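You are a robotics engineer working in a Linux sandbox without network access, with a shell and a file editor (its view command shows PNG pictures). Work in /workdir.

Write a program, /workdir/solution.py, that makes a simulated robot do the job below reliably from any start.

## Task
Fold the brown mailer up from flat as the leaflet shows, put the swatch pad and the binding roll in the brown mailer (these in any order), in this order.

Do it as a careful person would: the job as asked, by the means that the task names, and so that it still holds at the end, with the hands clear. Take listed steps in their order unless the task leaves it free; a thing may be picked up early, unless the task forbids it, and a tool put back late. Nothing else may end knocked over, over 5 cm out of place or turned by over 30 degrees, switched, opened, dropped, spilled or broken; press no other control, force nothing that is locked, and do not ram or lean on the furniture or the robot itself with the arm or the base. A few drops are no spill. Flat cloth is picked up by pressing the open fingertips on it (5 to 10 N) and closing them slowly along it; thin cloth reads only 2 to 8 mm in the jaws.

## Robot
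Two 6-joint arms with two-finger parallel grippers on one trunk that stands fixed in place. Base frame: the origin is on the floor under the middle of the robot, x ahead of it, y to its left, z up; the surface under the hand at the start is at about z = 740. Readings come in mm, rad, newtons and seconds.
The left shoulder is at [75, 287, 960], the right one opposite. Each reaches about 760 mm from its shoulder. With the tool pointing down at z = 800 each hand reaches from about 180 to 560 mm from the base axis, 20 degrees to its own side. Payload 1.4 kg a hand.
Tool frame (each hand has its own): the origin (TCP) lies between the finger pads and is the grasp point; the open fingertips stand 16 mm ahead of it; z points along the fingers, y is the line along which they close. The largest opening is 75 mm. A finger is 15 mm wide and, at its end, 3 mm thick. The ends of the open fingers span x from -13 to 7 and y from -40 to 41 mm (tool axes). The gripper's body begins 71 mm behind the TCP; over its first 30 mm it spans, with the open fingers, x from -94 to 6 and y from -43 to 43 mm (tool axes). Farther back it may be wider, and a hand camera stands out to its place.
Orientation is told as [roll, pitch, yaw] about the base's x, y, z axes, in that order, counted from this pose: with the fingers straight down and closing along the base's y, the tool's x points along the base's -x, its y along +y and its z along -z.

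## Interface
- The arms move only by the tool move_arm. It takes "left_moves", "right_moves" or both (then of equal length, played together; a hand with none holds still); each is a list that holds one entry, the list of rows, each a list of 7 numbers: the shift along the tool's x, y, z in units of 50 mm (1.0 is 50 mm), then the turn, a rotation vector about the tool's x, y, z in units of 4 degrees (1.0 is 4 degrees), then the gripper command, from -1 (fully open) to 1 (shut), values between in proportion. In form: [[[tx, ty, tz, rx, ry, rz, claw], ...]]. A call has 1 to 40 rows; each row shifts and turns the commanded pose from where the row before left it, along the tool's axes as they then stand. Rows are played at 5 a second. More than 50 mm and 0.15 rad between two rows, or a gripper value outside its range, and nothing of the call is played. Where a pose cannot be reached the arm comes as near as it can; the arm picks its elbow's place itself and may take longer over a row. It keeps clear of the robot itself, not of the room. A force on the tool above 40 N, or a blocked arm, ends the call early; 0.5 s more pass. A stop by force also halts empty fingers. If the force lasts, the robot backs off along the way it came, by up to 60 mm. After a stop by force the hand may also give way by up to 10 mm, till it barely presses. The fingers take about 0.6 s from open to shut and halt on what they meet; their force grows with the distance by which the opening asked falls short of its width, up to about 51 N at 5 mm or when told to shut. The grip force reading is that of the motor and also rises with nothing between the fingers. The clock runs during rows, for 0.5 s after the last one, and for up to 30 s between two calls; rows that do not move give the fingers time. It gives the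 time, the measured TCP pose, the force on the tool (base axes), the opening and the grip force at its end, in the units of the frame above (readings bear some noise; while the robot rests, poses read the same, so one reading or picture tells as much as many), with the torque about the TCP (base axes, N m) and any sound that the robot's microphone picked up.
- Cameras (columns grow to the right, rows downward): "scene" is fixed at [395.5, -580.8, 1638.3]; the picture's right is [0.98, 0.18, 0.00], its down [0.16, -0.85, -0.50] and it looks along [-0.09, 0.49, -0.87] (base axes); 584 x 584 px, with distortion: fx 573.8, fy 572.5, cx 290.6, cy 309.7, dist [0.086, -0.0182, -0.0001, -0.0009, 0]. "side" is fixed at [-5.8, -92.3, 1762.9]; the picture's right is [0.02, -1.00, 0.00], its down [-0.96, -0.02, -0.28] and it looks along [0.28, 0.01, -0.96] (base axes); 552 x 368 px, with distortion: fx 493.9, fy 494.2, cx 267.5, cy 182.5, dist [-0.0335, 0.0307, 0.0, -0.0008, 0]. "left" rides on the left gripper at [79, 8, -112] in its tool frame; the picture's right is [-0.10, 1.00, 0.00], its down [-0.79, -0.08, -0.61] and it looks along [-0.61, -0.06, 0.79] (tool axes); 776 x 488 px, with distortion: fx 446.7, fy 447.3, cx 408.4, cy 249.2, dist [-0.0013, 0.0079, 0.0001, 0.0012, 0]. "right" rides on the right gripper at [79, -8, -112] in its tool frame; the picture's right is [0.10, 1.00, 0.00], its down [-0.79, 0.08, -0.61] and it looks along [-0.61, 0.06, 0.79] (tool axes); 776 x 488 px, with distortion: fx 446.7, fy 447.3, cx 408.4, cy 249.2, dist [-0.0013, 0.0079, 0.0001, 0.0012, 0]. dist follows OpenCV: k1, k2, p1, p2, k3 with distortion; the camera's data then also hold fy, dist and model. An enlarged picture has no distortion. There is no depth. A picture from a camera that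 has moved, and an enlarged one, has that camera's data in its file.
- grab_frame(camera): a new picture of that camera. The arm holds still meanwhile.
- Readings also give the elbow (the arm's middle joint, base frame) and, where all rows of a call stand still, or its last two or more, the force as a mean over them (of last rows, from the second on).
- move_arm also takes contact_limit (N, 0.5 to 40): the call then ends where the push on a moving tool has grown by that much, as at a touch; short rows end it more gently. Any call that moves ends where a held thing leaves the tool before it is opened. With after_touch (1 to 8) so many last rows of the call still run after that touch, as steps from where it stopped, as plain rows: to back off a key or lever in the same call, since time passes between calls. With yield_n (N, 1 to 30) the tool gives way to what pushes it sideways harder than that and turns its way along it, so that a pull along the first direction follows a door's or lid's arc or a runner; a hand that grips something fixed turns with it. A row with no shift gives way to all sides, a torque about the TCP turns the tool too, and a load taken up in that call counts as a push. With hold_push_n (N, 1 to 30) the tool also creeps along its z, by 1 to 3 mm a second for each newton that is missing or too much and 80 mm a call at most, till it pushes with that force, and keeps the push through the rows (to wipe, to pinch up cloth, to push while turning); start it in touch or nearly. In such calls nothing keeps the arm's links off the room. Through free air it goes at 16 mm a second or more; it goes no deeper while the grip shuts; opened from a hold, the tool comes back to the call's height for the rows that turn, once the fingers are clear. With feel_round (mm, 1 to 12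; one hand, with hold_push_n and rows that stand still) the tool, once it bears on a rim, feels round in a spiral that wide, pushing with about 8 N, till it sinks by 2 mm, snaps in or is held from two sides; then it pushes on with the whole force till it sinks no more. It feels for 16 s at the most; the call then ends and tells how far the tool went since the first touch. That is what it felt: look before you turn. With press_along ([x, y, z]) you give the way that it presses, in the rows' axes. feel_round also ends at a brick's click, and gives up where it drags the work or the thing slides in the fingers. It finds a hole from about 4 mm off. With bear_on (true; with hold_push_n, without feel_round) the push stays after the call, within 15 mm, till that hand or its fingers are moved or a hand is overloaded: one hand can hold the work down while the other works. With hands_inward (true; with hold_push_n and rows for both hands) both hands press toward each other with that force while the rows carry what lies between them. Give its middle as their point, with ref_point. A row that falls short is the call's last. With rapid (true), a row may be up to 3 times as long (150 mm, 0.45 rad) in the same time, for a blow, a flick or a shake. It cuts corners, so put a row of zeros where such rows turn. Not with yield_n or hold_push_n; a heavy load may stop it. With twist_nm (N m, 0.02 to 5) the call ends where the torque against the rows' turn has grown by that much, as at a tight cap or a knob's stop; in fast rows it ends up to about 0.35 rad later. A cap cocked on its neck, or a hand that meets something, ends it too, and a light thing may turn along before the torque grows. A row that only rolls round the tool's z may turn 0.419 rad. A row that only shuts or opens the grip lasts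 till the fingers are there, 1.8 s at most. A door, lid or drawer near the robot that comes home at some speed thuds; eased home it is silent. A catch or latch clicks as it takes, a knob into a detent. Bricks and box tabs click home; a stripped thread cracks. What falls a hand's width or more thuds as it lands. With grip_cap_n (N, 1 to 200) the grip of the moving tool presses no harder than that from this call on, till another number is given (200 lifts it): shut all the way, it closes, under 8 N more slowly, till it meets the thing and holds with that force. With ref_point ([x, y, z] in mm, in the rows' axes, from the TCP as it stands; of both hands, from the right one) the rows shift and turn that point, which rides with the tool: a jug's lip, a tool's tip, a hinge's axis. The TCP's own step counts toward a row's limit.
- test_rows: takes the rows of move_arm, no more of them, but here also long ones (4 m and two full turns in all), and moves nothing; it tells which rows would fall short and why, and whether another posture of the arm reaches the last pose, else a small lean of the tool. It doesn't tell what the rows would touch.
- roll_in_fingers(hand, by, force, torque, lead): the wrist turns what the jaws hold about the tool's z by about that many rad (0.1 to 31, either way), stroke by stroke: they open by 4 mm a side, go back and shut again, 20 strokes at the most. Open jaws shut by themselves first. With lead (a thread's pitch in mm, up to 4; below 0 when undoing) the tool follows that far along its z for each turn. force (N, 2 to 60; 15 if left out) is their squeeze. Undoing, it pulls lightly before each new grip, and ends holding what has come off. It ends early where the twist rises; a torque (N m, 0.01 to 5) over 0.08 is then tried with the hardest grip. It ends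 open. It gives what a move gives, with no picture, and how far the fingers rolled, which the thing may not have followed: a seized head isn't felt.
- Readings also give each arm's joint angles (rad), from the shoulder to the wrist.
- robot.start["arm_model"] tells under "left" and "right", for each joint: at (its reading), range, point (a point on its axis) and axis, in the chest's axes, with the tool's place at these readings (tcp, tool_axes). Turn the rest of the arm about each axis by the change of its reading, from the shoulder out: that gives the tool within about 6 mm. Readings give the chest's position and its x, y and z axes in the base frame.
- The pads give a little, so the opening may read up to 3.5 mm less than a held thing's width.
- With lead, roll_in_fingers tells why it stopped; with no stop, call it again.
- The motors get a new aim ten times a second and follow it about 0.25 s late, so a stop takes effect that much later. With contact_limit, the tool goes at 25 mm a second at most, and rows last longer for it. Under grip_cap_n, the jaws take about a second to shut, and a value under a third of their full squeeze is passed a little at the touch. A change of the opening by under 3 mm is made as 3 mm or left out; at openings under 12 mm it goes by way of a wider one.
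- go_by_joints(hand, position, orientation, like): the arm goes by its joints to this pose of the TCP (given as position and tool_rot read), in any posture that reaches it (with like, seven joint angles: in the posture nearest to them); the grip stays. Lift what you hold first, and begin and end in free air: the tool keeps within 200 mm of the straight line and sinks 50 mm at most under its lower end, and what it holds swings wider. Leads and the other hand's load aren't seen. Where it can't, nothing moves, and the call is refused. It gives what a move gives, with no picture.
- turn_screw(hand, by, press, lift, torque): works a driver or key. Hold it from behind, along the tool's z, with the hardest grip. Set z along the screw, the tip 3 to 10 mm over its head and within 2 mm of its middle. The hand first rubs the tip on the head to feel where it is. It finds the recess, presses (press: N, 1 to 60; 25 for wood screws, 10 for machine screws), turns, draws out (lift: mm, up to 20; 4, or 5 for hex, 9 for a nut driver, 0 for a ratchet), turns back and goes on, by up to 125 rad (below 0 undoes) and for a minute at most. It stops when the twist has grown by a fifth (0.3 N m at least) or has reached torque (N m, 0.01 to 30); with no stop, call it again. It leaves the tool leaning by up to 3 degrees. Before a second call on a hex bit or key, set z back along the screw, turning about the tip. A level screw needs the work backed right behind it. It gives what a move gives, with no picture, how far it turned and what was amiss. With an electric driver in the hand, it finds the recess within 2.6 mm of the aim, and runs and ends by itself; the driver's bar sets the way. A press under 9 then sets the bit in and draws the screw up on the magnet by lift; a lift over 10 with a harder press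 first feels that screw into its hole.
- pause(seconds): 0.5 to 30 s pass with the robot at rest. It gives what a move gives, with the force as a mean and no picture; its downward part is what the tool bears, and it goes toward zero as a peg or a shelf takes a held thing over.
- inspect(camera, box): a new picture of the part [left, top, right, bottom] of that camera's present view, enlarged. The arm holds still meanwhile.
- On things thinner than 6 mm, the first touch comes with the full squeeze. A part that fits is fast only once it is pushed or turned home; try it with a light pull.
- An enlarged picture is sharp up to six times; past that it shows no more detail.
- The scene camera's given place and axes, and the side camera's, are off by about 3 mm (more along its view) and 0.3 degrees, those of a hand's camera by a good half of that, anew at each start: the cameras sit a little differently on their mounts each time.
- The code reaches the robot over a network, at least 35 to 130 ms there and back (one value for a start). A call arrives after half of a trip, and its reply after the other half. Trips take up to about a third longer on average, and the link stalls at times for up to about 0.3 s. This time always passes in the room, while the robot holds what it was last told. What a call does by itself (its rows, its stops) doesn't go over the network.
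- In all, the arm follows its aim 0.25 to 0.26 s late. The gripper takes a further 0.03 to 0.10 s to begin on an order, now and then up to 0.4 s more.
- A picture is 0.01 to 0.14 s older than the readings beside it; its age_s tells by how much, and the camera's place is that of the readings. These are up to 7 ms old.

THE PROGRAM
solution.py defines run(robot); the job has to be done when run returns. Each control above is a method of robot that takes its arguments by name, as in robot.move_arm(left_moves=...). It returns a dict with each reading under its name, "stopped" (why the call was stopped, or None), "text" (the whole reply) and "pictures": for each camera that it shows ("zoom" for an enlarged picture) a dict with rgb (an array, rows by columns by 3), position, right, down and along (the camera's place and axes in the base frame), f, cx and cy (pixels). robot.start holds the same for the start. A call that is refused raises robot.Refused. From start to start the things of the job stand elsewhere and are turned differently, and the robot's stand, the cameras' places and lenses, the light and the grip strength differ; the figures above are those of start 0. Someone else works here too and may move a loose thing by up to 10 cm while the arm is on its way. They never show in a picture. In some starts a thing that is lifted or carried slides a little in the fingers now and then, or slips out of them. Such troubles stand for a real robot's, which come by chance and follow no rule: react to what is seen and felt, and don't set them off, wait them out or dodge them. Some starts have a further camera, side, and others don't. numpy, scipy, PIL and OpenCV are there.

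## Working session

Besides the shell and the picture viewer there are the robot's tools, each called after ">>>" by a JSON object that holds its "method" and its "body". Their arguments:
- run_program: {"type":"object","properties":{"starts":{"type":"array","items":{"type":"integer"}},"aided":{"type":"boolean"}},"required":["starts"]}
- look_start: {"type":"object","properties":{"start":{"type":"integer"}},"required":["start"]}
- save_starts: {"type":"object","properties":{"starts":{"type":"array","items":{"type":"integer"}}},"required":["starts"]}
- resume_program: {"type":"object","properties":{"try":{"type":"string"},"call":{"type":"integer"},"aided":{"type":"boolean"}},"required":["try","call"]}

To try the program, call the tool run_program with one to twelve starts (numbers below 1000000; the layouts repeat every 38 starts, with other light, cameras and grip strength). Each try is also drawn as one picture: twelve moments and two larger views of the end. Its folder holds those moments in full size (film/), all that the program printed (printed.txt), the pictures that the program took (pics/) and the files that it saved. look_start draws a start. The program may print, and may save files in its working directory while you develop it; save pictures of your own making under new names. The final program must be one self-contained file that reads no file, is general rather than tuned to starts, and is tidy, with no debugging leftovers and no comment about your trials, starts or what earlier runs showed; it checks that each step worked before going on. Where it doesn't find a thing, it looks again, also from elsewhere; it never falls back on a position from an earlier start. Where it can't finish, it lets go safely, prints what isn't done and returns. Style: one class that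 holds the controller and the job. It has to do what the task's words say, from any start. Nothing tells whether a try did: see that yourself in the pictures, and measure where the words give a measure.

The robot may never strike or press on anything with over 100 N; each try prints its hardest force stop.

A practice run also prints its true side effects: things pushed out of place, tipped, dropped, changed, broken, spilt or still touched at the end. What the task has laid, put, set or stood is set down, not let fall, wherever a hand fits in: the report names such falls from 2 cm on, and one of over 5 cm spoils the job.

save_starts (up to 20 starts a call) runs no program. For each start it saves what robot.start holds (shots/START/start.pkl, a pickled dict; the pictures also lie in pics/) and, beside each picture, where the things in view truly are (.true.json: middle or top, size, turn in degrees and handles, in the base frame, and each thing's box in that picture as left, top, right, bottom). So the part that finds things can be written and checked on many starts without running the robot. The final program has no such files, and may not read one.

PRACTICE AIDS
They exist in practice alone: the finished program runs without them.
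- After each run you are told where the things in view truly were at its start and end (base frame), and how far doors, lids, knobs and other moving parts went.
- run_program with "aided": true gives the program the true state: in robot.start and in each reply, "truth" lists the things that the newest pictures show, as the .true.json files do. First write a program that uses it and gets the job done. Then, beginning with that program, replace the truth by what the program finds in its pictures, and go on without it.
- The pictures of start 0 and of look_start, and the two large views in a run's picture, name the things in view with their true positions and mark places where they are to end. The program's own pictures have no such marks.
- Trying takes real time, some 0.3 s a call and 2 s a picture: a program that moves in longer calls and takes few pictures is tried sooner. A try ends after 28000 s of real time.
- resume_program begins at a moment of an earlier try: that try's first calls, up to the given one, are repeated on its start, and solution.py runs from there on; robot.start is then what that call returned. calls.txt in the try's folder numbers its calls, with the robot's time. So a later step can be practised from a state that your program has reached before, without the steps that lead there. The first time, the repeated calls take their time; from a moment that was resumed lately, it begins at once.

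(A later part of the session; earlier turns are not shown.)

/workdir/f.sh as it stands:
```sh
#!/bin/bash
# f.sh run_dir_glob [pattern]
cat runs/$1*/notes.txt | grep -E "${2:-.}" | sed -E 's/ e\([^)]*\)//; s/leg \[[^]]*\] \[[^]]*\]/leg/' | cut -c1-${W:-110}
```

```bash
cd /workdir; W=120 ./f.sh 123_start20 | sed -n '/stage 10/,/\[831\] TR/p' | grep -v saw; grep -E "survey|pose " runs/123_start20/notes.txt | cut -c1-90;  W=120 ./f.sh 123_start28 | sed -n '/stage 11/,/\[882\] TR/p;' | grep -v saw;  W=100 ./f.sh 123_start28 | sed -n '/\[882\] TR/,/stage 12/p;' | grep -E "look|held|slid"
```

```text
== stage 10 at 755.4
[771] hold: r(20,36,5) F(-1,-1,17) g50/0  M[5 2 0] 
[772] hold: r(19,36,3) F(-2,1,22) g50/0  M[5 2 0] 
[776] look55 n100 a0.83 Lbe:-9/-9: l(-50,203,130) F(2,0,0) g0/42   
[783] look56 n67 a0.83 Lbe:-9/-9: l(100,141,115) F(-2,0,0) g0/42 back=71 Lw=-0  
[787] behind: l(159,92,18) F(-2,0,1) g0/41 back=7 Lbe=-0 Lw=-2  
[790] leg: l(113,136,26) F(-1,-1,1) g0/42 back=20  
[791] leg: l(79,142,31) F(3,1,-2) g0/42   
[793] leg: l(58,137,34) F(1,0,0) g0/42   
[794] leg: l(44,123,35) F(1,2,-2) g0/41   
[795] leg: l(38,108,36) F(-1,-1,2) g0/41   
[796] leg: l(41,92,34) F(1,0,-2) g0/41   
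[797] leg: l(53,78,34) F(0,0,1) g0/42   
[798] leg: l(62,72,34) F(0,0,1) g0/42   
[799] leg: l(66,69,34) F(-1,0,3) g0/41 front=83  
[800] leg: l(68,68,34) F(0,1,0) g0/42 front=85  
[813] held: l(68,67,34) F(0,1,0) g0/42   
[824] look57 n57 a0.48 Lbe:-29/-1: l(-45,204,129) F(1,0,0) g0/42   
[831] TROUBLE the crease of the left back ear panel does not stay folded: l(-63,219,144) F(2,0,1) g0/41   
survey [435.2 243.5  17.8] gauge [  9.1 -16.4  -2. ] cpu 54
[72] pose [435.2 243.5  17.8] 5.9 goal [417.  195.   10.5] 1.5: r(-157,369,131) e(-1,-1,1)
[144] pose [419.4 198.3  10.9] 0.3 goal [417.  195.   10.5] 0.3: l(-72,218,150) e(0,0,0) F
== stage 11 at 829.9
[833] look60 n90 a0.80 Lfe:-41/-35: l(-34,202,134) F(1,0,0) g74/0   
[844] behind: l(-115,123,43) F(-3,7,14) g0/42 Lfe=-64  
[845] leg: l(-79,141,27) F(-1,-1,1) g0/43 Lfe=-36  
[846] leg: l(-59,147,22) F(-1,0,0) g0/42   
[848] leg: l(-44,139,23) F(0,-1,0) g0/42   H(-5,-5,27) 
[849] leg: l(-34,124,23) F(-1,0,0) g0/42   
[850] leg: l(-26,108,21) F(1,1,-1) g0/42   
[851] leg: l(-26,92,23) F(1,1,0) g0/42   H(-4,-5,27) 
[852] leg: l(-33,78,22) F(-2,0,1) g0/42   
[853] leg: l(-38,71,22) F(0,0,1) g0/43   
[854] leg: l(-40,68,21) F(-2,0,2) g0/42   
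[855] leg: l(-42,67,21) F(1,-1,0) g0/42   
[868] held: l(-42,66,21) F(0,-1,0) g0/43  M[ 3  1 -1] 
[878] look61 n89 a0.89 Lfe:-40/-36: l(-41,203,135) F(-2,0,-1) g75/0   
[882] TROUBLE the crease of the left front ear panel does not stay folded: l(-70,218,149) F(-1,1,-1) g75/0   
[889] look62 n201 a0.91 : l(-61,223,149) F(0,0,0) g75/0 Rfe=85 M[-4 -3  0] 
[902] look63 n91 a0.84 Lfe:-40/-36: l(-37,202,136) F(-1,1,0) g75/0   
[936] held: l(-41,67,21) F(0,0,0) g0/40  M[3 1 0] 
[945] look64 n88 a0.92 Lfe:-41/-36: l(-41,202,135) F(0,1,0) g75/0   
[957] look65 n204 a0.99 : r(-60,214,145) F(0,0,0) g50/0   
[970] look66 n84 a0.91 Lfe:-41/-36: l(-41,201,136) F(1,1,1) g75/0   
[1004] held: l(-41,66,21) F(0,-1,1) g0/35  M[12 -1 -3] 
[1013] look67 n70 a0.87 Lfe:-40/-36: l(-62,193,136) F(2,1,-1) g75/0  M[ 8 -6  3] 
[1029] look68 n207 a0.91 : l(-53,235,151) F(1,-1,0) g75/0  M[-3 -3  0] 
[1038] slid: r(21,35,7) F(-1,8,19) g50/0  M[15  2 -7] 
[1039] slid: r(21,34,8) F(-1,6,21) g50/0  M[15  2 -7] 
[1040] slid: r(21,34,8) F(4,4,18) g50/0  M[15  2 -7] 
[1045] look69 n90 a0.89 Lfe:-37/-36: l(-78,190,137) F(2,0,0) g75/0  M[ 4 -3  2] 
[1073] look70 n204 a0.98 : r(-70,210,150) F(-2,2,-1) g50/0   
[1087] look71 n139 a0.98 Lfe:-35/-36: l(-45,199,136) F(1,-1,1) g75/0   
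[1121] held: l(-47,66,25) F(1,-1,-1) g0/42  M[ 7  0 -1] 
[1131] look72 n148 a0.99 Lfe:-61/-63: l(-44,205,137) F(-1,0,0) g75/0   
[1143] look73 n187 a0.86 : l(-54,231,151) F(0,1,-1) g75/0 Lfe=-36 Rfe=81  
[1154] slid: r(15,38,7) F(-2,5,17) g50/0  M[14  6 -9] 
[1155] slid: r(15,38,7) F(-3,6,18) g50/0  M[14  6 -9] 
[1157] slid: r(15,38,7) F(-2,5,17) g50/0  M[14  6 -9] 
[1162] look74 n126 a0.98 Lfe:-36/-36: l(-82,188,136) F(-2,0,0) g75/0   
[1199] held: l(-45,67,25) F(1,0,1) g0/43  M[ 3 -1  0] 
[1209] look75 n141 a1.00 Lfe:88/95: l(-38,206,138) F(1,0,0) g75/0 Lfe=95  
```

```bash
cd /workdir; wc -l src/*.py; cat b.sh; cat src/a_head.py
```

```text
   274 src/a2_eye.py
   132 src/a3_room.py
   221 src/a_head.py
   266 src/b_arm.py
   114 src/c_see.py
   462 src/d_job.py
   369 src/e_pack.py
     3 src/exp.py
     6 src/fine.py
   104 src/harness.py
  1951 total
cat src/a_head.py src/a2_eye.py src/a3_room.py src/b_arm.py src/c_see.py src/d_job.py src/e_pack.py src/harness.py src/fine.py src/exp.py > solution.py
"""Folds the mailer up from its flat blank and packs the swatch pad and the binding roll.

Lengths are in mm, forces in N and angles in degrees, except for joint angles. Moves are
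written in the mailer's frame: u toward the lid, v toward the moving hand's own side, z up.
"""
import re
from collections import namedtuple
from contextlib import suppress
from functools import lru_cache, partial
from itertools import cycle, product

import cv2
import numpy as np
from scipy.optimize import least_squares
from scipy.spatial import ConvexHull, cKDTree
from scipy.spatial.transform import Rotation

HANDS = ('left', 'right')
SIDE = {'left': 1, 'right': -1}
OTHER = {'left': 'right', 'right': 'left'}
TABLE = 740.0
TABLE_COLOUR, CARD_COLOUR = (82, 102, 123), (184, 154, 119)
CARD = 2.8
JAWS = 75.0
UP = np.array([0.0, 0.0, 1.0])
TIP = (0, 0, 16)
FINGERS_DOWN = np.diag([-1.0, 1.0, -1.0])

# The arm: link lengths, joint ranges, the motors' stiffness (N m / rad) and the joints' sag
# beyond the motors (degrees / N m).
UPPER_ARM, FOREARM, FOREARM_KINK, WRIST = 264.0, 252.2, 0.2408, 74.0
WRIST_TO_TCP = np.array([43.8, 0.0, 166.4])
JOINT_MIN = np.array([-2.58, -1.53, 0.035, -1.535, -1.535, -2.059])
JOINT_MAX = np.array([2.58, 2.05, 3.05, 1.535, 1.535, 2.059])
STIFFNESS = np.array([300.0, 330.0, 400.0, 17.0, 15.0, 9.0])
SAG = np.array([0.07, 0.075, 0.02, 0.55, 0.7, 0.7])

# A hand may not come nearer to the robot than this x while it is below this z.
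CHEST_FRONT, CHEST_TOP = 162.0, 876.0

# The likely size of each error of an arm: joint zeros, sag and play of the joints,
# turn and shift of the arm's foot, turn and shift of the hand's camera.
ARM_ERRORS = np.r_[[2.5] * 6, 1e-3, 0.02, 0.03, 0.2, 0.25, 0.2, [1e-3] * 3, 0.3, 0.2, 0.2,
                   1, 1, 0.4, 6, 6, 5, [0.2] * 3, 1.5, 1.5, 2]

# The places, and the tool's yaw, roll and lean, from which the hands view the flat blank.
SURVEY = (((-30, 150, 170), (0, 0, -5)), ((0, 160, 110), (0, -12, 20)),
          ((-10, 120, 100), (0, 35, 10)), ((40, 120, 120), (40, 45, -10)),
          ((0, 140, 150), (35, 10, 0)), ((10, 90, 120), (-10, 20, 35)),
          ((-10, 140, 150), (-45, 0, 5)), ((-40, 110, 100), (-80, -15, 30)),
          ((0, 130, 120), (-95, -45, 5)), ((40, 140, 110), (-90, 20, 0)),
          ((20, 170, 170), (-85, 0, -10)))

# How a hand sweeps an ear in: the ear's angle, the tool's yaw, roll and lean, and the place of
# the fingertips along and up the ear.
EAR_PATHS = {
    ('left', 'back'): ((-44, 77, 40, -18, 52, 39), (0, 36, 50, -4, 48, 36), (50, 30, 57, 6, 43, 25),
                       (100, 24, 52, 22, 40, 24), (158, 37, 52, 30, 41, 23)),
    ('right', 'back'): ((-40, 91, 41, -18, 52, 41), (0, 83, 31, -13, 48, 39),
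                        (50, 72, 29, -19, 43, 25), (100, 38, 51, -4, 40, 24),
                        (158, 37, 52, 30, 41, 23)),
    ('left', 'front'): ((-32, 79, 7, -39, 50, 24), (0, 66, 21, -34, 47, 22),
                        (50, 33, 26, -33, 43, 22), (100, 53, 23, -34, 40, 23),
                        (158, 62, 3, -41, 41, 22)),
    ('right', 'front'): ((-32, -98, -33, 34, 51, 22), (0, -107, -44, 31, 48, 22),
                         (50, -111, -36, 34, 43, 22), (100, -64, 18, 42, 41, 22),
                         (158, -86, 16, 48, 41, 22))}

# From where the right hand looks for the things: x, how far right of the mailer, yaw and lean.
LOOKOUTS = ((390, 290, 90, -25), (330, 330, 0, -12), (400, 400, 60, -10), (290, 230, 90, -15),
            (450, 300, 110, -10))

# Where a fingertip may press on the flat blank to drag it.
DRAG_SPOTS = ((-93, 92), (-90, 130), (-35, 132), (0, 92), (35, 132), (92, 130), (93, 92))

# The things to pack, in the order in which they go in: length, width and height.
ROLL, PAD = 'binding roll', 'swatch pad'
THINGS = {ROLL: (54, 54, 32), PAD: (93, 53, 25)}

# One waypoint: the tool point `ref` goes to `point`, and the tool pushes there with `push`.
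Step = namedtuple('Step', 'point turn opening push ref speed rows',
                  defaults=(None, None, (0, 0, 0), TIP, 30, 1))
Order = namedtuple('Order', 'place turn opening')
Push = namedtuple('Push', 'force ref')
NO_PUSH = Push(np.zeros(3), np.zeros(3))
Panel = namedtuple('Panel', 'parent hinge axis corners')
View = namedtuple('View', 'position axes focal centre dist colour card table')
Edges = namedtuple('Edges', 'chosen flat pixels across')
Fit = namedtuple('Fit', 'view pose angles edges pose_doubt angle_doubt')


class Trouble(Exception):
    """A step did not work."""


def vec(*values):
    return np.array(values, float)


def spin(vector):
    """The rotation matrix of a rotation vector in degrees."""
    return cv2.Rodrigues(np.radians(np.asarray(vector, float)))[0]


def spin_of(matrix):
    return Rotation.from_matrix(matrix).as_rotvec(degrees=True)


def tool(yaw, roll=0, lean=0):
    """Fingers down, then leaned toward the camera, rolled toward the +y finger and yawed."""
    return spin((0, 0, yaw)) @ spin((-roll, 0, 0)) @ spin((0, -lean, 0)) @ FINGERS_DOWN


OVERVIEW = Step((-70, 220, 150), tool(-20, 5, 8))
BESIDE_LID = Step((40, 225, 140), tool(-10, 20, 10))
BOX_VIEW = Step((-20, 185, 165), tool(-90), JAWS)
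WALL_VIEWS = {'front': Step((-35, 205, 135), tool(-90, 0, 5), JAWS),
              'back': Step((-50, 205, 135), tool(-90, 0, 5), 0)}

# How one hand pins the floor while the other works.
HOLDS = {'back': Step(vec(-26, 55, 5), tool(-100, -50, 8), 0, vec(0, 0, -18)),
         'front': Step(vec(-12, 40, 5), tool(-10, 0, 20), 50, vec(-4, 0, -24)),
         'right ears': Step(vec(26, 40, 5), tool(-8, 0, 37), 50, vec(-4, 0, -24)),
         'left side': Step(vec(15, 40, 5), tool(-32, 0, 42), 50, vec(0, 0, -22)),
         'right side': Step(vec(8, 36, 5), tool(-20, 0, 36), 50, vec(0, 0, -22))}


def drawn_back(step, far, up):
    """The step, taken back along the fingers and raised."""
    return step._replace(point=step.point - far * step.turn[:, 2] + up * UP)


def blend(x, table):
    """Interpolates the rows of a table whose first column is x."""
    table = np.array(table, float)
    return np.array([np.interp(x, table[:, 0], column) for column in table[:, 1:].T])


def subdivide(orders):
    """The orders, with more put between them wherever one row of move_arm would be too long."""
    close = orders[:1]
    for last, order in zip(orders, orders[1:]):
        shift, swing = order.place - last.place, spin_of(last.turn.T @ order.turn)
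        count = int(max(np.linalg.norm(shift) / 49, np.linalg.norm(swing) / 8.5)) + 1
        close += [Order(last.place + shift * part, last.turn @ spin(swing * part), order.opening)
                  for part in np.arange(1, count) / count] + [order]
    return close


def row_between(last, order):
    return np.r_[(order.place - last.place) @ last.turn / 50, spin_of(last.turn.T @ order.turn) / 4,
                 np.clip(1 - 2 * order.opening / JAWS, -1, 1)].round(7).tolist()


def inside(corners, points):
    """Which points lie in a convex polygon."""
    edges = np.roll(corners, -1, 0) - corners
    sides = (edges[:, 0] * (points[..., None, 1] - corners[:, 1])
             - edges[:, 1] * (points[..., None, 0] - corners[:, 0]))
    return (sides >= 0).all(-1) | (sides <= 0).all(-1)


def mailer_panels():
    """The panels of the flat blank, each with the hinge that joins it to its parent."""
    def across(*half):
        return np.array(half + tuple((u, -v) for u, v in half[::-1]), float)

    panels = {
        'floor': Panel(None, None, None, across((-64, 103.3), (64, 103.3))),
        'front': Panel('floor', (-64, 0), (0, 1), across((-122, 101.4), (-64, 101.4))),
        'back': Panel('floor', (64, 0), (0, -1), across((64, 101.4), (122, 101.4))),
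        'lid': Panel('back', (122, 0), (0, -1), across((122, 93), (247, 93))),
        'tuck': Panel('lid', (247, 0), (0, -1),
                      across((247, 88), (278, 88), (288, 85), (295.5, 77), (299, 65)))}
    ear = [(67, 100), (120, 100), (117.7, 135), (104, 161), (70, 161), (67, 157)]
    wing = [(126, 92), (129, 104), (138, 117), (155, 129.5), (178, 142), (223, 142), (240, 92)]
    for hand, s in SIDE.items():
        for name, parent, hinge, corners in (
                ('front ear', 'front', 100, [(-u, v) for u, v in ear]),
                ('back ear', 'back', 100, ear),
                ('wing', 'lid', 92, wing),
                ('outer', 'floor', 103.3,
                 [(-65.4, 103.3), (65.4, 103.3), (65.4, 161.3), (-65.4, 161.3)]),
                ('top', f'{hand} outer', 161.3,
                 [(-65.4, 161.3), (65.4, 161.3), (62, 168), (-62, 168)]),
                ('inner', f'{hand} top', 168, [(-62, 168), (62, 168), (58.7, 225), (-58.7, 225)]),
                ('back tab', f'{hand} inner', 225,
                 [(22, 225), (47, 225), (45.5, 228), (23.5, 228)]),
                ('front tab', f'{hand} inner', 225,
                 [(-22, 225), (-47, 225), (-45.5, 228), (-23.5, 228)])):
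            panels[f'{hand} {name}'] = Panel(parent, (0, s * hinge), (s, 0),
                                             np.array(corners) * (1.0, s))
    return panels


PANELS = mailer_panels()


def fold(angles):
    """Each panel's turn and shift from the flat blank, for the given crease angles."""
    frames = {'floor': (np.eye(3), np.zeros(3))}
    for name, panel in list(PANELS.items())[1:]:
        turn = spin(vec(*panel.axis, 0) * angles.get(name, 0))
        hinge = vec(*panel.hinge, CARD / 2)
        parent_turn, parent_shift = frames[panel.parent]
        frames[name] = parent_turn @ turn, parent_shift + parent_turn @ (hinge - turn @ hinge)
    return frames


def touch(names, angles, spot, turn):
    """Where the tip is when the shut fingers bear on the panels' outside, over a flat spot."""
    back = np.arange(66.0)
    half = np.interp(back, (0, 10, 25, 45, 65), (2.5, 4, 7, 14, 22))
    finger = np.vstack([np.c_[x, y, -back] for x in (5.5 + 0 * back, -6 - back)
                        for y in (half, -half)])
    panel_turn, panel_shift = fold(angles)[names[0]]
    finger = finger @ turn.T @ panel_turn + (*spot, 0)
    over = np.any([inside(PANELS[name].corners, finger) for name in names], 0)
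    return panel_turn @ (*spot, -finger[over, 2].max()) + panel_shift
```

```bash
cd /workdir; cat src/b_arm.py
```

```text
class MailerJob:
    """The controller of both arms and the job that they do."""

    def __init__(self, robot):
        self.robot = robot
        self.reading = robot.start
        self.errors = {hand: np.zeros(len(ARM_ERRORS)) for hand in HANDS}
        self.order, self.aim, self.push, self.mount = {}, {}, {}, {}
        self.opening = {hand: JAWS for hand in HANDS}
        self.pose = self.home = np.zeros(3)
        self.angles, self.known, self.holding = {}, {}, {}
        self.clicks = 0
        self.things = {}
        self.table = self.clutter = self.berth = None
        for hand in HANDS:
            self.take_stock(hand)
            view, (place, turn) = view_of(robot.start['pictures'][hand]), self.read_pose(hand)
            self.mount[hand] = (view.position - place) @ turn, view.axes @ turn

    # ---- Kinematics

    @staticmethod
    def shoulder(hand):
        return vec(60, 300 * SIDE[hand], 960)

    def forward(self, hand, q):
        """The TCP's place and turn, and a point on each joint's axis with that axis."""
        heading = spin((0, 0, np.degrees(q[0])))
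        out, across = heading[:, 0], heading[:, 1]
        shoulder = self.shoulder(hand) + 20 * out
        elbow = shoulder + UPPER_ARM * (np.sin(q[1]) * out + np.cos(q[1]) * UP)
        bend = q[1] + q[2] - FOREARM_KINK
        wrist = elbow + FOREARM * (np.sin(bend) * out + np.cos(bend) * UP)
        pitched = heading @ spin((0, np.degrees(q[1:4].sum()) - 90, 0))
        flange = wrist + WRIST * pitched[:, 0]
        turn = (pitched @ spin((0, 0, np.degrees(q[4]))) @ spin((-np.degrees(q[5]), 0, 0))
                @ spin((0, 90, 0)))
        points = np.array([self.shoulder(hand), shoulder, elbow, wrist, flange, flange])
        axes = np.array([UP, across, across, across, pitched[:, 2], -turn[:, 2]])
        return flange + turn @ WRIST_TO_TCP, turn, points, axes

    def inverse(self, hand, place, turn):
        """The joint angles of a pose, and how far (mm) it lies inside the arm's reach."""
        flange = place - turn @ WRIST_TO_TCP - self.shoulder(hand)
        heading = np.arctan2(flange[1], flange[0])
        out = vec(np.cos(heading), np.sin(heading), 0)
        across = vec(-out[1], out[0], 0)
        pitch = np.arctan2(-turn[2, 2], turn[:, 2] @ out)
        ahead = np.cos(pitch) * out - np.sin(pitch) * UP
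        above = np.sin(pitch) * out + np.cos(pitch) * UP
        wrist = flange - WRIST * ahead - 20 * out
        span = np.linalg.norm(wrist)
        bend = np.arccos(np.clip((span ** 2 - UPPER_ARM ** 2 - FOREARM ** 2)
                                 / (2 * UPPER_ARM * FOREARM), -1, 1))
        lift = (np.arctan2(wrist @ out, wrist[2])
                - np.arctan2(FOREARM * np.sin(bend), UPPER_ARM + FOREARM * np.cos(bend)))
        elbow = bend + FOREARM_KINK
        q = vec(heading, lift, elbow, pitch - lift - elbow + np.pi / 2,
                np.arcsin(np.clip(turn[:, 2] @ across, -1, 1)),
                np.arctan2(-turn[:, 1] @ above, -turn[:, 0] @ above))
        room = 200 * np.minimum(q - JOINT_MIN, JOINT_MAX - q).min()
        return q, min(room, UPPER_ARM + FOREARM - span)

    def posture(self, hand, place, turn, push=NO_PUSH):
        """A pose's joint angles, and the joints' torques from the arm's weight and from a push."""
        q = self.inverse(hand, place, turn)[0]
        _, _, points, axes = self.forward(hand, q)

        def torques(at, force):
            return (np.cross(at - points, force) * axes).sum(1) / 1000

        weight = sum(torques(centre, -9.81 * mass * UP) * (np.arange(6) < joints)
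                     for centre, mass, joints in ((points[2], 1.0, 2), (points[3], 0.8, 3),
                                                  (points[4], 0.4, 4),
                                                  (place + turn @ (-44, 0, -120), 1.0, 6)))
        return q, weight, torques(place + turn @ push.ref, push.force)

    def corrected(self, hand, posture, errors):
        """Where the tool truly is when the motors read this posture."""
        q, weight, effort = posture
        load = weight - effort
        off = errors[:6] + (SAG + errors[6:12]) * load + errors[12:18] * np.tanh(load / 0.05)
        place, turn, _, _ = self.forward(hand, q + np.radians(off))
        foot, tilt = self.shoulder(hand), spin(errors[18:21])
        return foot + tilt @ (place - foot) + errors[21:24], tilt @ turn

    def order_for(self, hand, place, turn, push):
        """The pose to order so that the soft arm truly gets there and pushes with that force."""
        order_place, order_turn = place, turn
        for _ in range(3):
            posture = self.posture(hand, order_place, order_turn, push)
            got_place, got_turn = self.corrected(hand, posture, self.errors[hand])
            order_place = order_place + place - got_place
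            order_turn = turn @ got_turn.T @ order_turn
        q, room = self.inverse(hand, order_place, order_turn)
        order_place, order_turn, _, _ = self.forward(
            hand, np.clip(q + posture[2] / STIFFNESS, JOINT_MIN, JOINT_MAX))
        too_near = max(-chest_gap(order_place, order_turn), 0)
        if room < 0 or too_near > 30:
            raise Trouble(f'the {hand} hand cannot reach {place.round()}')
        return order_place + (too_near, 0, 0), order_turn

    # ---- Readings

    def read_pose(self, hand):
        turn = Rotation.from_euler('xyz', self.reading[f'{hand}_tool_rot']).as_matrix()
        return vec(*self.reading[f'{hand}_position']), turn @ FINGERS_DOWN

    def true_pose(self, hand):
        return self.corrected(hand, self.posture(hand, *self.read_pose(hand), self.push[hand]),
                              self.errors[hand])

    def take_stock(self, hand):
        """Plans the hand's next move from where it stands now."""
        self.push[hand] = NO_PUSH
        self.order[hand] = Order(*self.read_pose(hand), self.opening[hand])
        self.aim[hand] = self.true_pose(hand)

    def frame(self, hand, pose=None):
        """The origin and axes of the mailer's frame, and the mirror for this hand's side."""
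        x, y, yaw = self.pose if pose is None else pose
        mirror = np.diag([1.0, SIDE[hand], 1.0])
        return vec(x, y, TABLE), spin((0, 0, yaw)) @ mirror, mirror

    def tip(self, hand, ref=TIP):
        """Where a point of the tool is in the mailer's frame."""
        origin, axes, mirror = self.frame(hand)
        place, turn = self.true_pose(hand)
        return (place + turn @ mirror @ ref - origin) @ axes

    def width(self, hand):
        return self.reading[f'{hand}_grip_width']

    def bearing(self, hand):
        """How hard the tool presses down."""
        return self.reading[f'{hand}_wrist_force'][2]

    # ---- Moves

    def target(self, hand, step, pose=None):
        """The TCP's place and turn in the base frame at a step."""
        origin, axes, mirror = self.frame(hand, pose)
        turn = self.aim[hand][1] if step.turn is None else axes @ step.turn @ mirror
        return origin + axes @ step.point - turn @ mirror @ step.ref, turn

    def room(self, hand, steps, pose=None):
        """How far (mm) the worst of these steps lies inside the arm's reach."""
        return min(self.inverse(hand, *self.target(hand, step, pose))[1] for step in steps)

    def row(self, hand, place, turn, opening, push=NO_PUSH):
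        """Takes this as the hand's new aim, and gives the order that leads there."""
        order = Order(*self.order_for(hand, place, turn, push), opening)
        self.aim[hand], self.opening[hand], self.push[hand] = (place, turn), opening, push
        return order

    def straight(self, hand, steps):
        """The orders that go through the steps on straight lines."""
        _, axes, mirror = self.frame(hand)
        rows = []
        for step in steps:
            ref = mirror @ step.ref
            (place, turn), opening, push = self.aim[hand], self.opening[hand], self.push[hand].force
            goal_place, goal_turn = self.target(hand, step)
            start = place + turn @ ref
            shift, swing = goal_place + goal_turn @ ref - start, spin_of(turn.T @ goal_turn)
            spread = 0 if step.opening is None else step.opening - opening
            extra = axes @ step.push - push
            count = int(np.ceil(max(step.rows, np.linalg.norm(shift) / step.speed,
                                    np.linalg.norm(swing) / 7, np.linalg.norm(extra) / 8)))
            for part in np.arange(1, count + 1) / count:
                now = turn @ spin(swing * part)
                rows.append(self.row(hand, start + shift * part - now @ ref, now,
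                                     opening + spread * part, Push(push + extra * part, ref)))
        return rows

    def play(self, orders, carrying=False, **options):
        """Plays each hand's orders, and takes them up again where a mere brush has ended them."""
        moving = list(orders)
        for _ in range(8):
            stop, orders = self.send(orders, options)
            if not stop:
                return
            meant = {hand: orders.get(hand) or [self.order[hand]] for hand in HANDS}
            for hand in HANDS:
                self.order[hand] = Order(*self.read_pose(hand), self.order[hand].opening)
            if carrying or 'held thing' not in stop:
                break
            self.note('brush')
            orders = {hand: some[:1] + some for hand, some in meant.items()}
        for hand in HANDS:
            if hand in moving:
                self.take_stock(hand)
            else:
                self.send({hand: meant[hand][-1:] * 3}, {})
        raise Trouble(f'a move ended early ({stop})')

    def send(self, orders, options):
        """Calls move_arm; if it stops, tells why and which orders are left."""
        rows = {hand: subdivide([self.order[hand], *some]) for hand, some in orders.items()}
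        count = max(map(len, rows.values()))
        rows = {hand: some + some[-1:] * (count - len(some)) for hand, some in rows.items()}
        for first in range(0, count - 1, 40):
            self.reading = self.robot.move_arm(**options, **{
                f'{hand}_moves': [list(map(row_between, some[first:first + 40], some[first + 1:]))]
                for hand, some in rows.items()})
            self.clicks += self.reading['text'].count('click')
            stop = self.reading['stopped'] or ''.join(key for key in self.reading if 'reach' in key)
            if stop:
                reached = first + int((re.findall(r'row (\d+)', stop) or [1])[0])
                return stop, {hand: some[reached:] for hand, some in rows.items()}
        self.order.update({hand: some[-1] for hand, some in rows.items()})
        return None, {}

    def move(self, hand, *steps, **options):
        self.play({hand: self.straight(hand, steps)}, **options)

    def grip(self, hand, opening, **options):
        """Opens or shuts the fingers in one go, with the arm held still."""
        self.opening[hand] = opening
        self.play({hand: [self.order[hand]._replace(opening=opening)] * 4}, **options)

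    def land(self, hand, step):
        """Lowers the tool till it bears on what lies near a step; tells how much higher that is."""
        self.move(hand, drawn_back(step, 0, 18), drawn_back(step, 0, 14))
        free = self.bearing(hand)
        for height in np.arange(11, -8, -2.5):
            self.move(hand, drawn_back(step, 0, height))
            if self.bearing(hand) > free + 6:
                break
        return self.tip(hand, step.ref)[2] - step.point[2]

    def lack(self, hand, step):
        """The further push that would bring the soft arm to this step's point."""
        _, axes, mirror = self.frame(hand)
        place, turn, points, hinges = self.forward(hand, self.inverse(hand, *self.aim[hand])[0])
        levers = np.cross(hinges, place + turn @ mirror @ step.ref - points) @ axes
        give = levers.T * (1 / STIFFNESS + np.radians(SAG)) @ levers / 1000
        return np.linalg.solve(give + 0.2 * np.eye(3), step.point - self.tip(hand, step.ref))

    def follow(self, hand, *legs):
        """Moves leg by leg against the card's spring, and adds the push that has been lacking."""
        extra = np.zeros(3)
        for leg in legs:
            self.move(hand, *(step._replace(push=step.push + extra) for step in leg))
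            self.note(f'leg {leg[-1].point.round()} {(leg[-1].push + extra).round()}')
            extra += np.clip(0.75 * self.lack(hand, leg[-1]), -5, 5)
            extra *= 16 / max(np.linalg.norm(extra), 16)

    def swing(self, hand, step):
        """The orders that turn the joints evenly to a step, through free air."""
        start = self.inverse(hand, *self.aim[hand])[0]
        goal = self.inverse(hand, *self.target(hand, step))[0]
        path = [self.forward(hand, q)[:2] for q in np.linspace(start, goal, 9)]
        length = sum(max(np.linalg.norm(b[0] - a[0]) / 42,
                         np.linalg.norm(spin_of(a[1].T @ b[1])) / 7.5)
                     for a, b in zip(path, path[1:]))
        opening = self.opening[hand] if step.opening is None else step.opening
        return [self.row(hand, *self.forward(hand, q)[:2], opening)
                for q in np.linspace(start, goal, int(length) + 2)[1:]]

    def travel(self, hand, *steps, **options):
        self.play({hand: [row for step in steps for row in self.swing(hand, step)]}, **options)

    def wait(self, seconds):
        self.reading = self.robot.pause(seconds=seconds)
```

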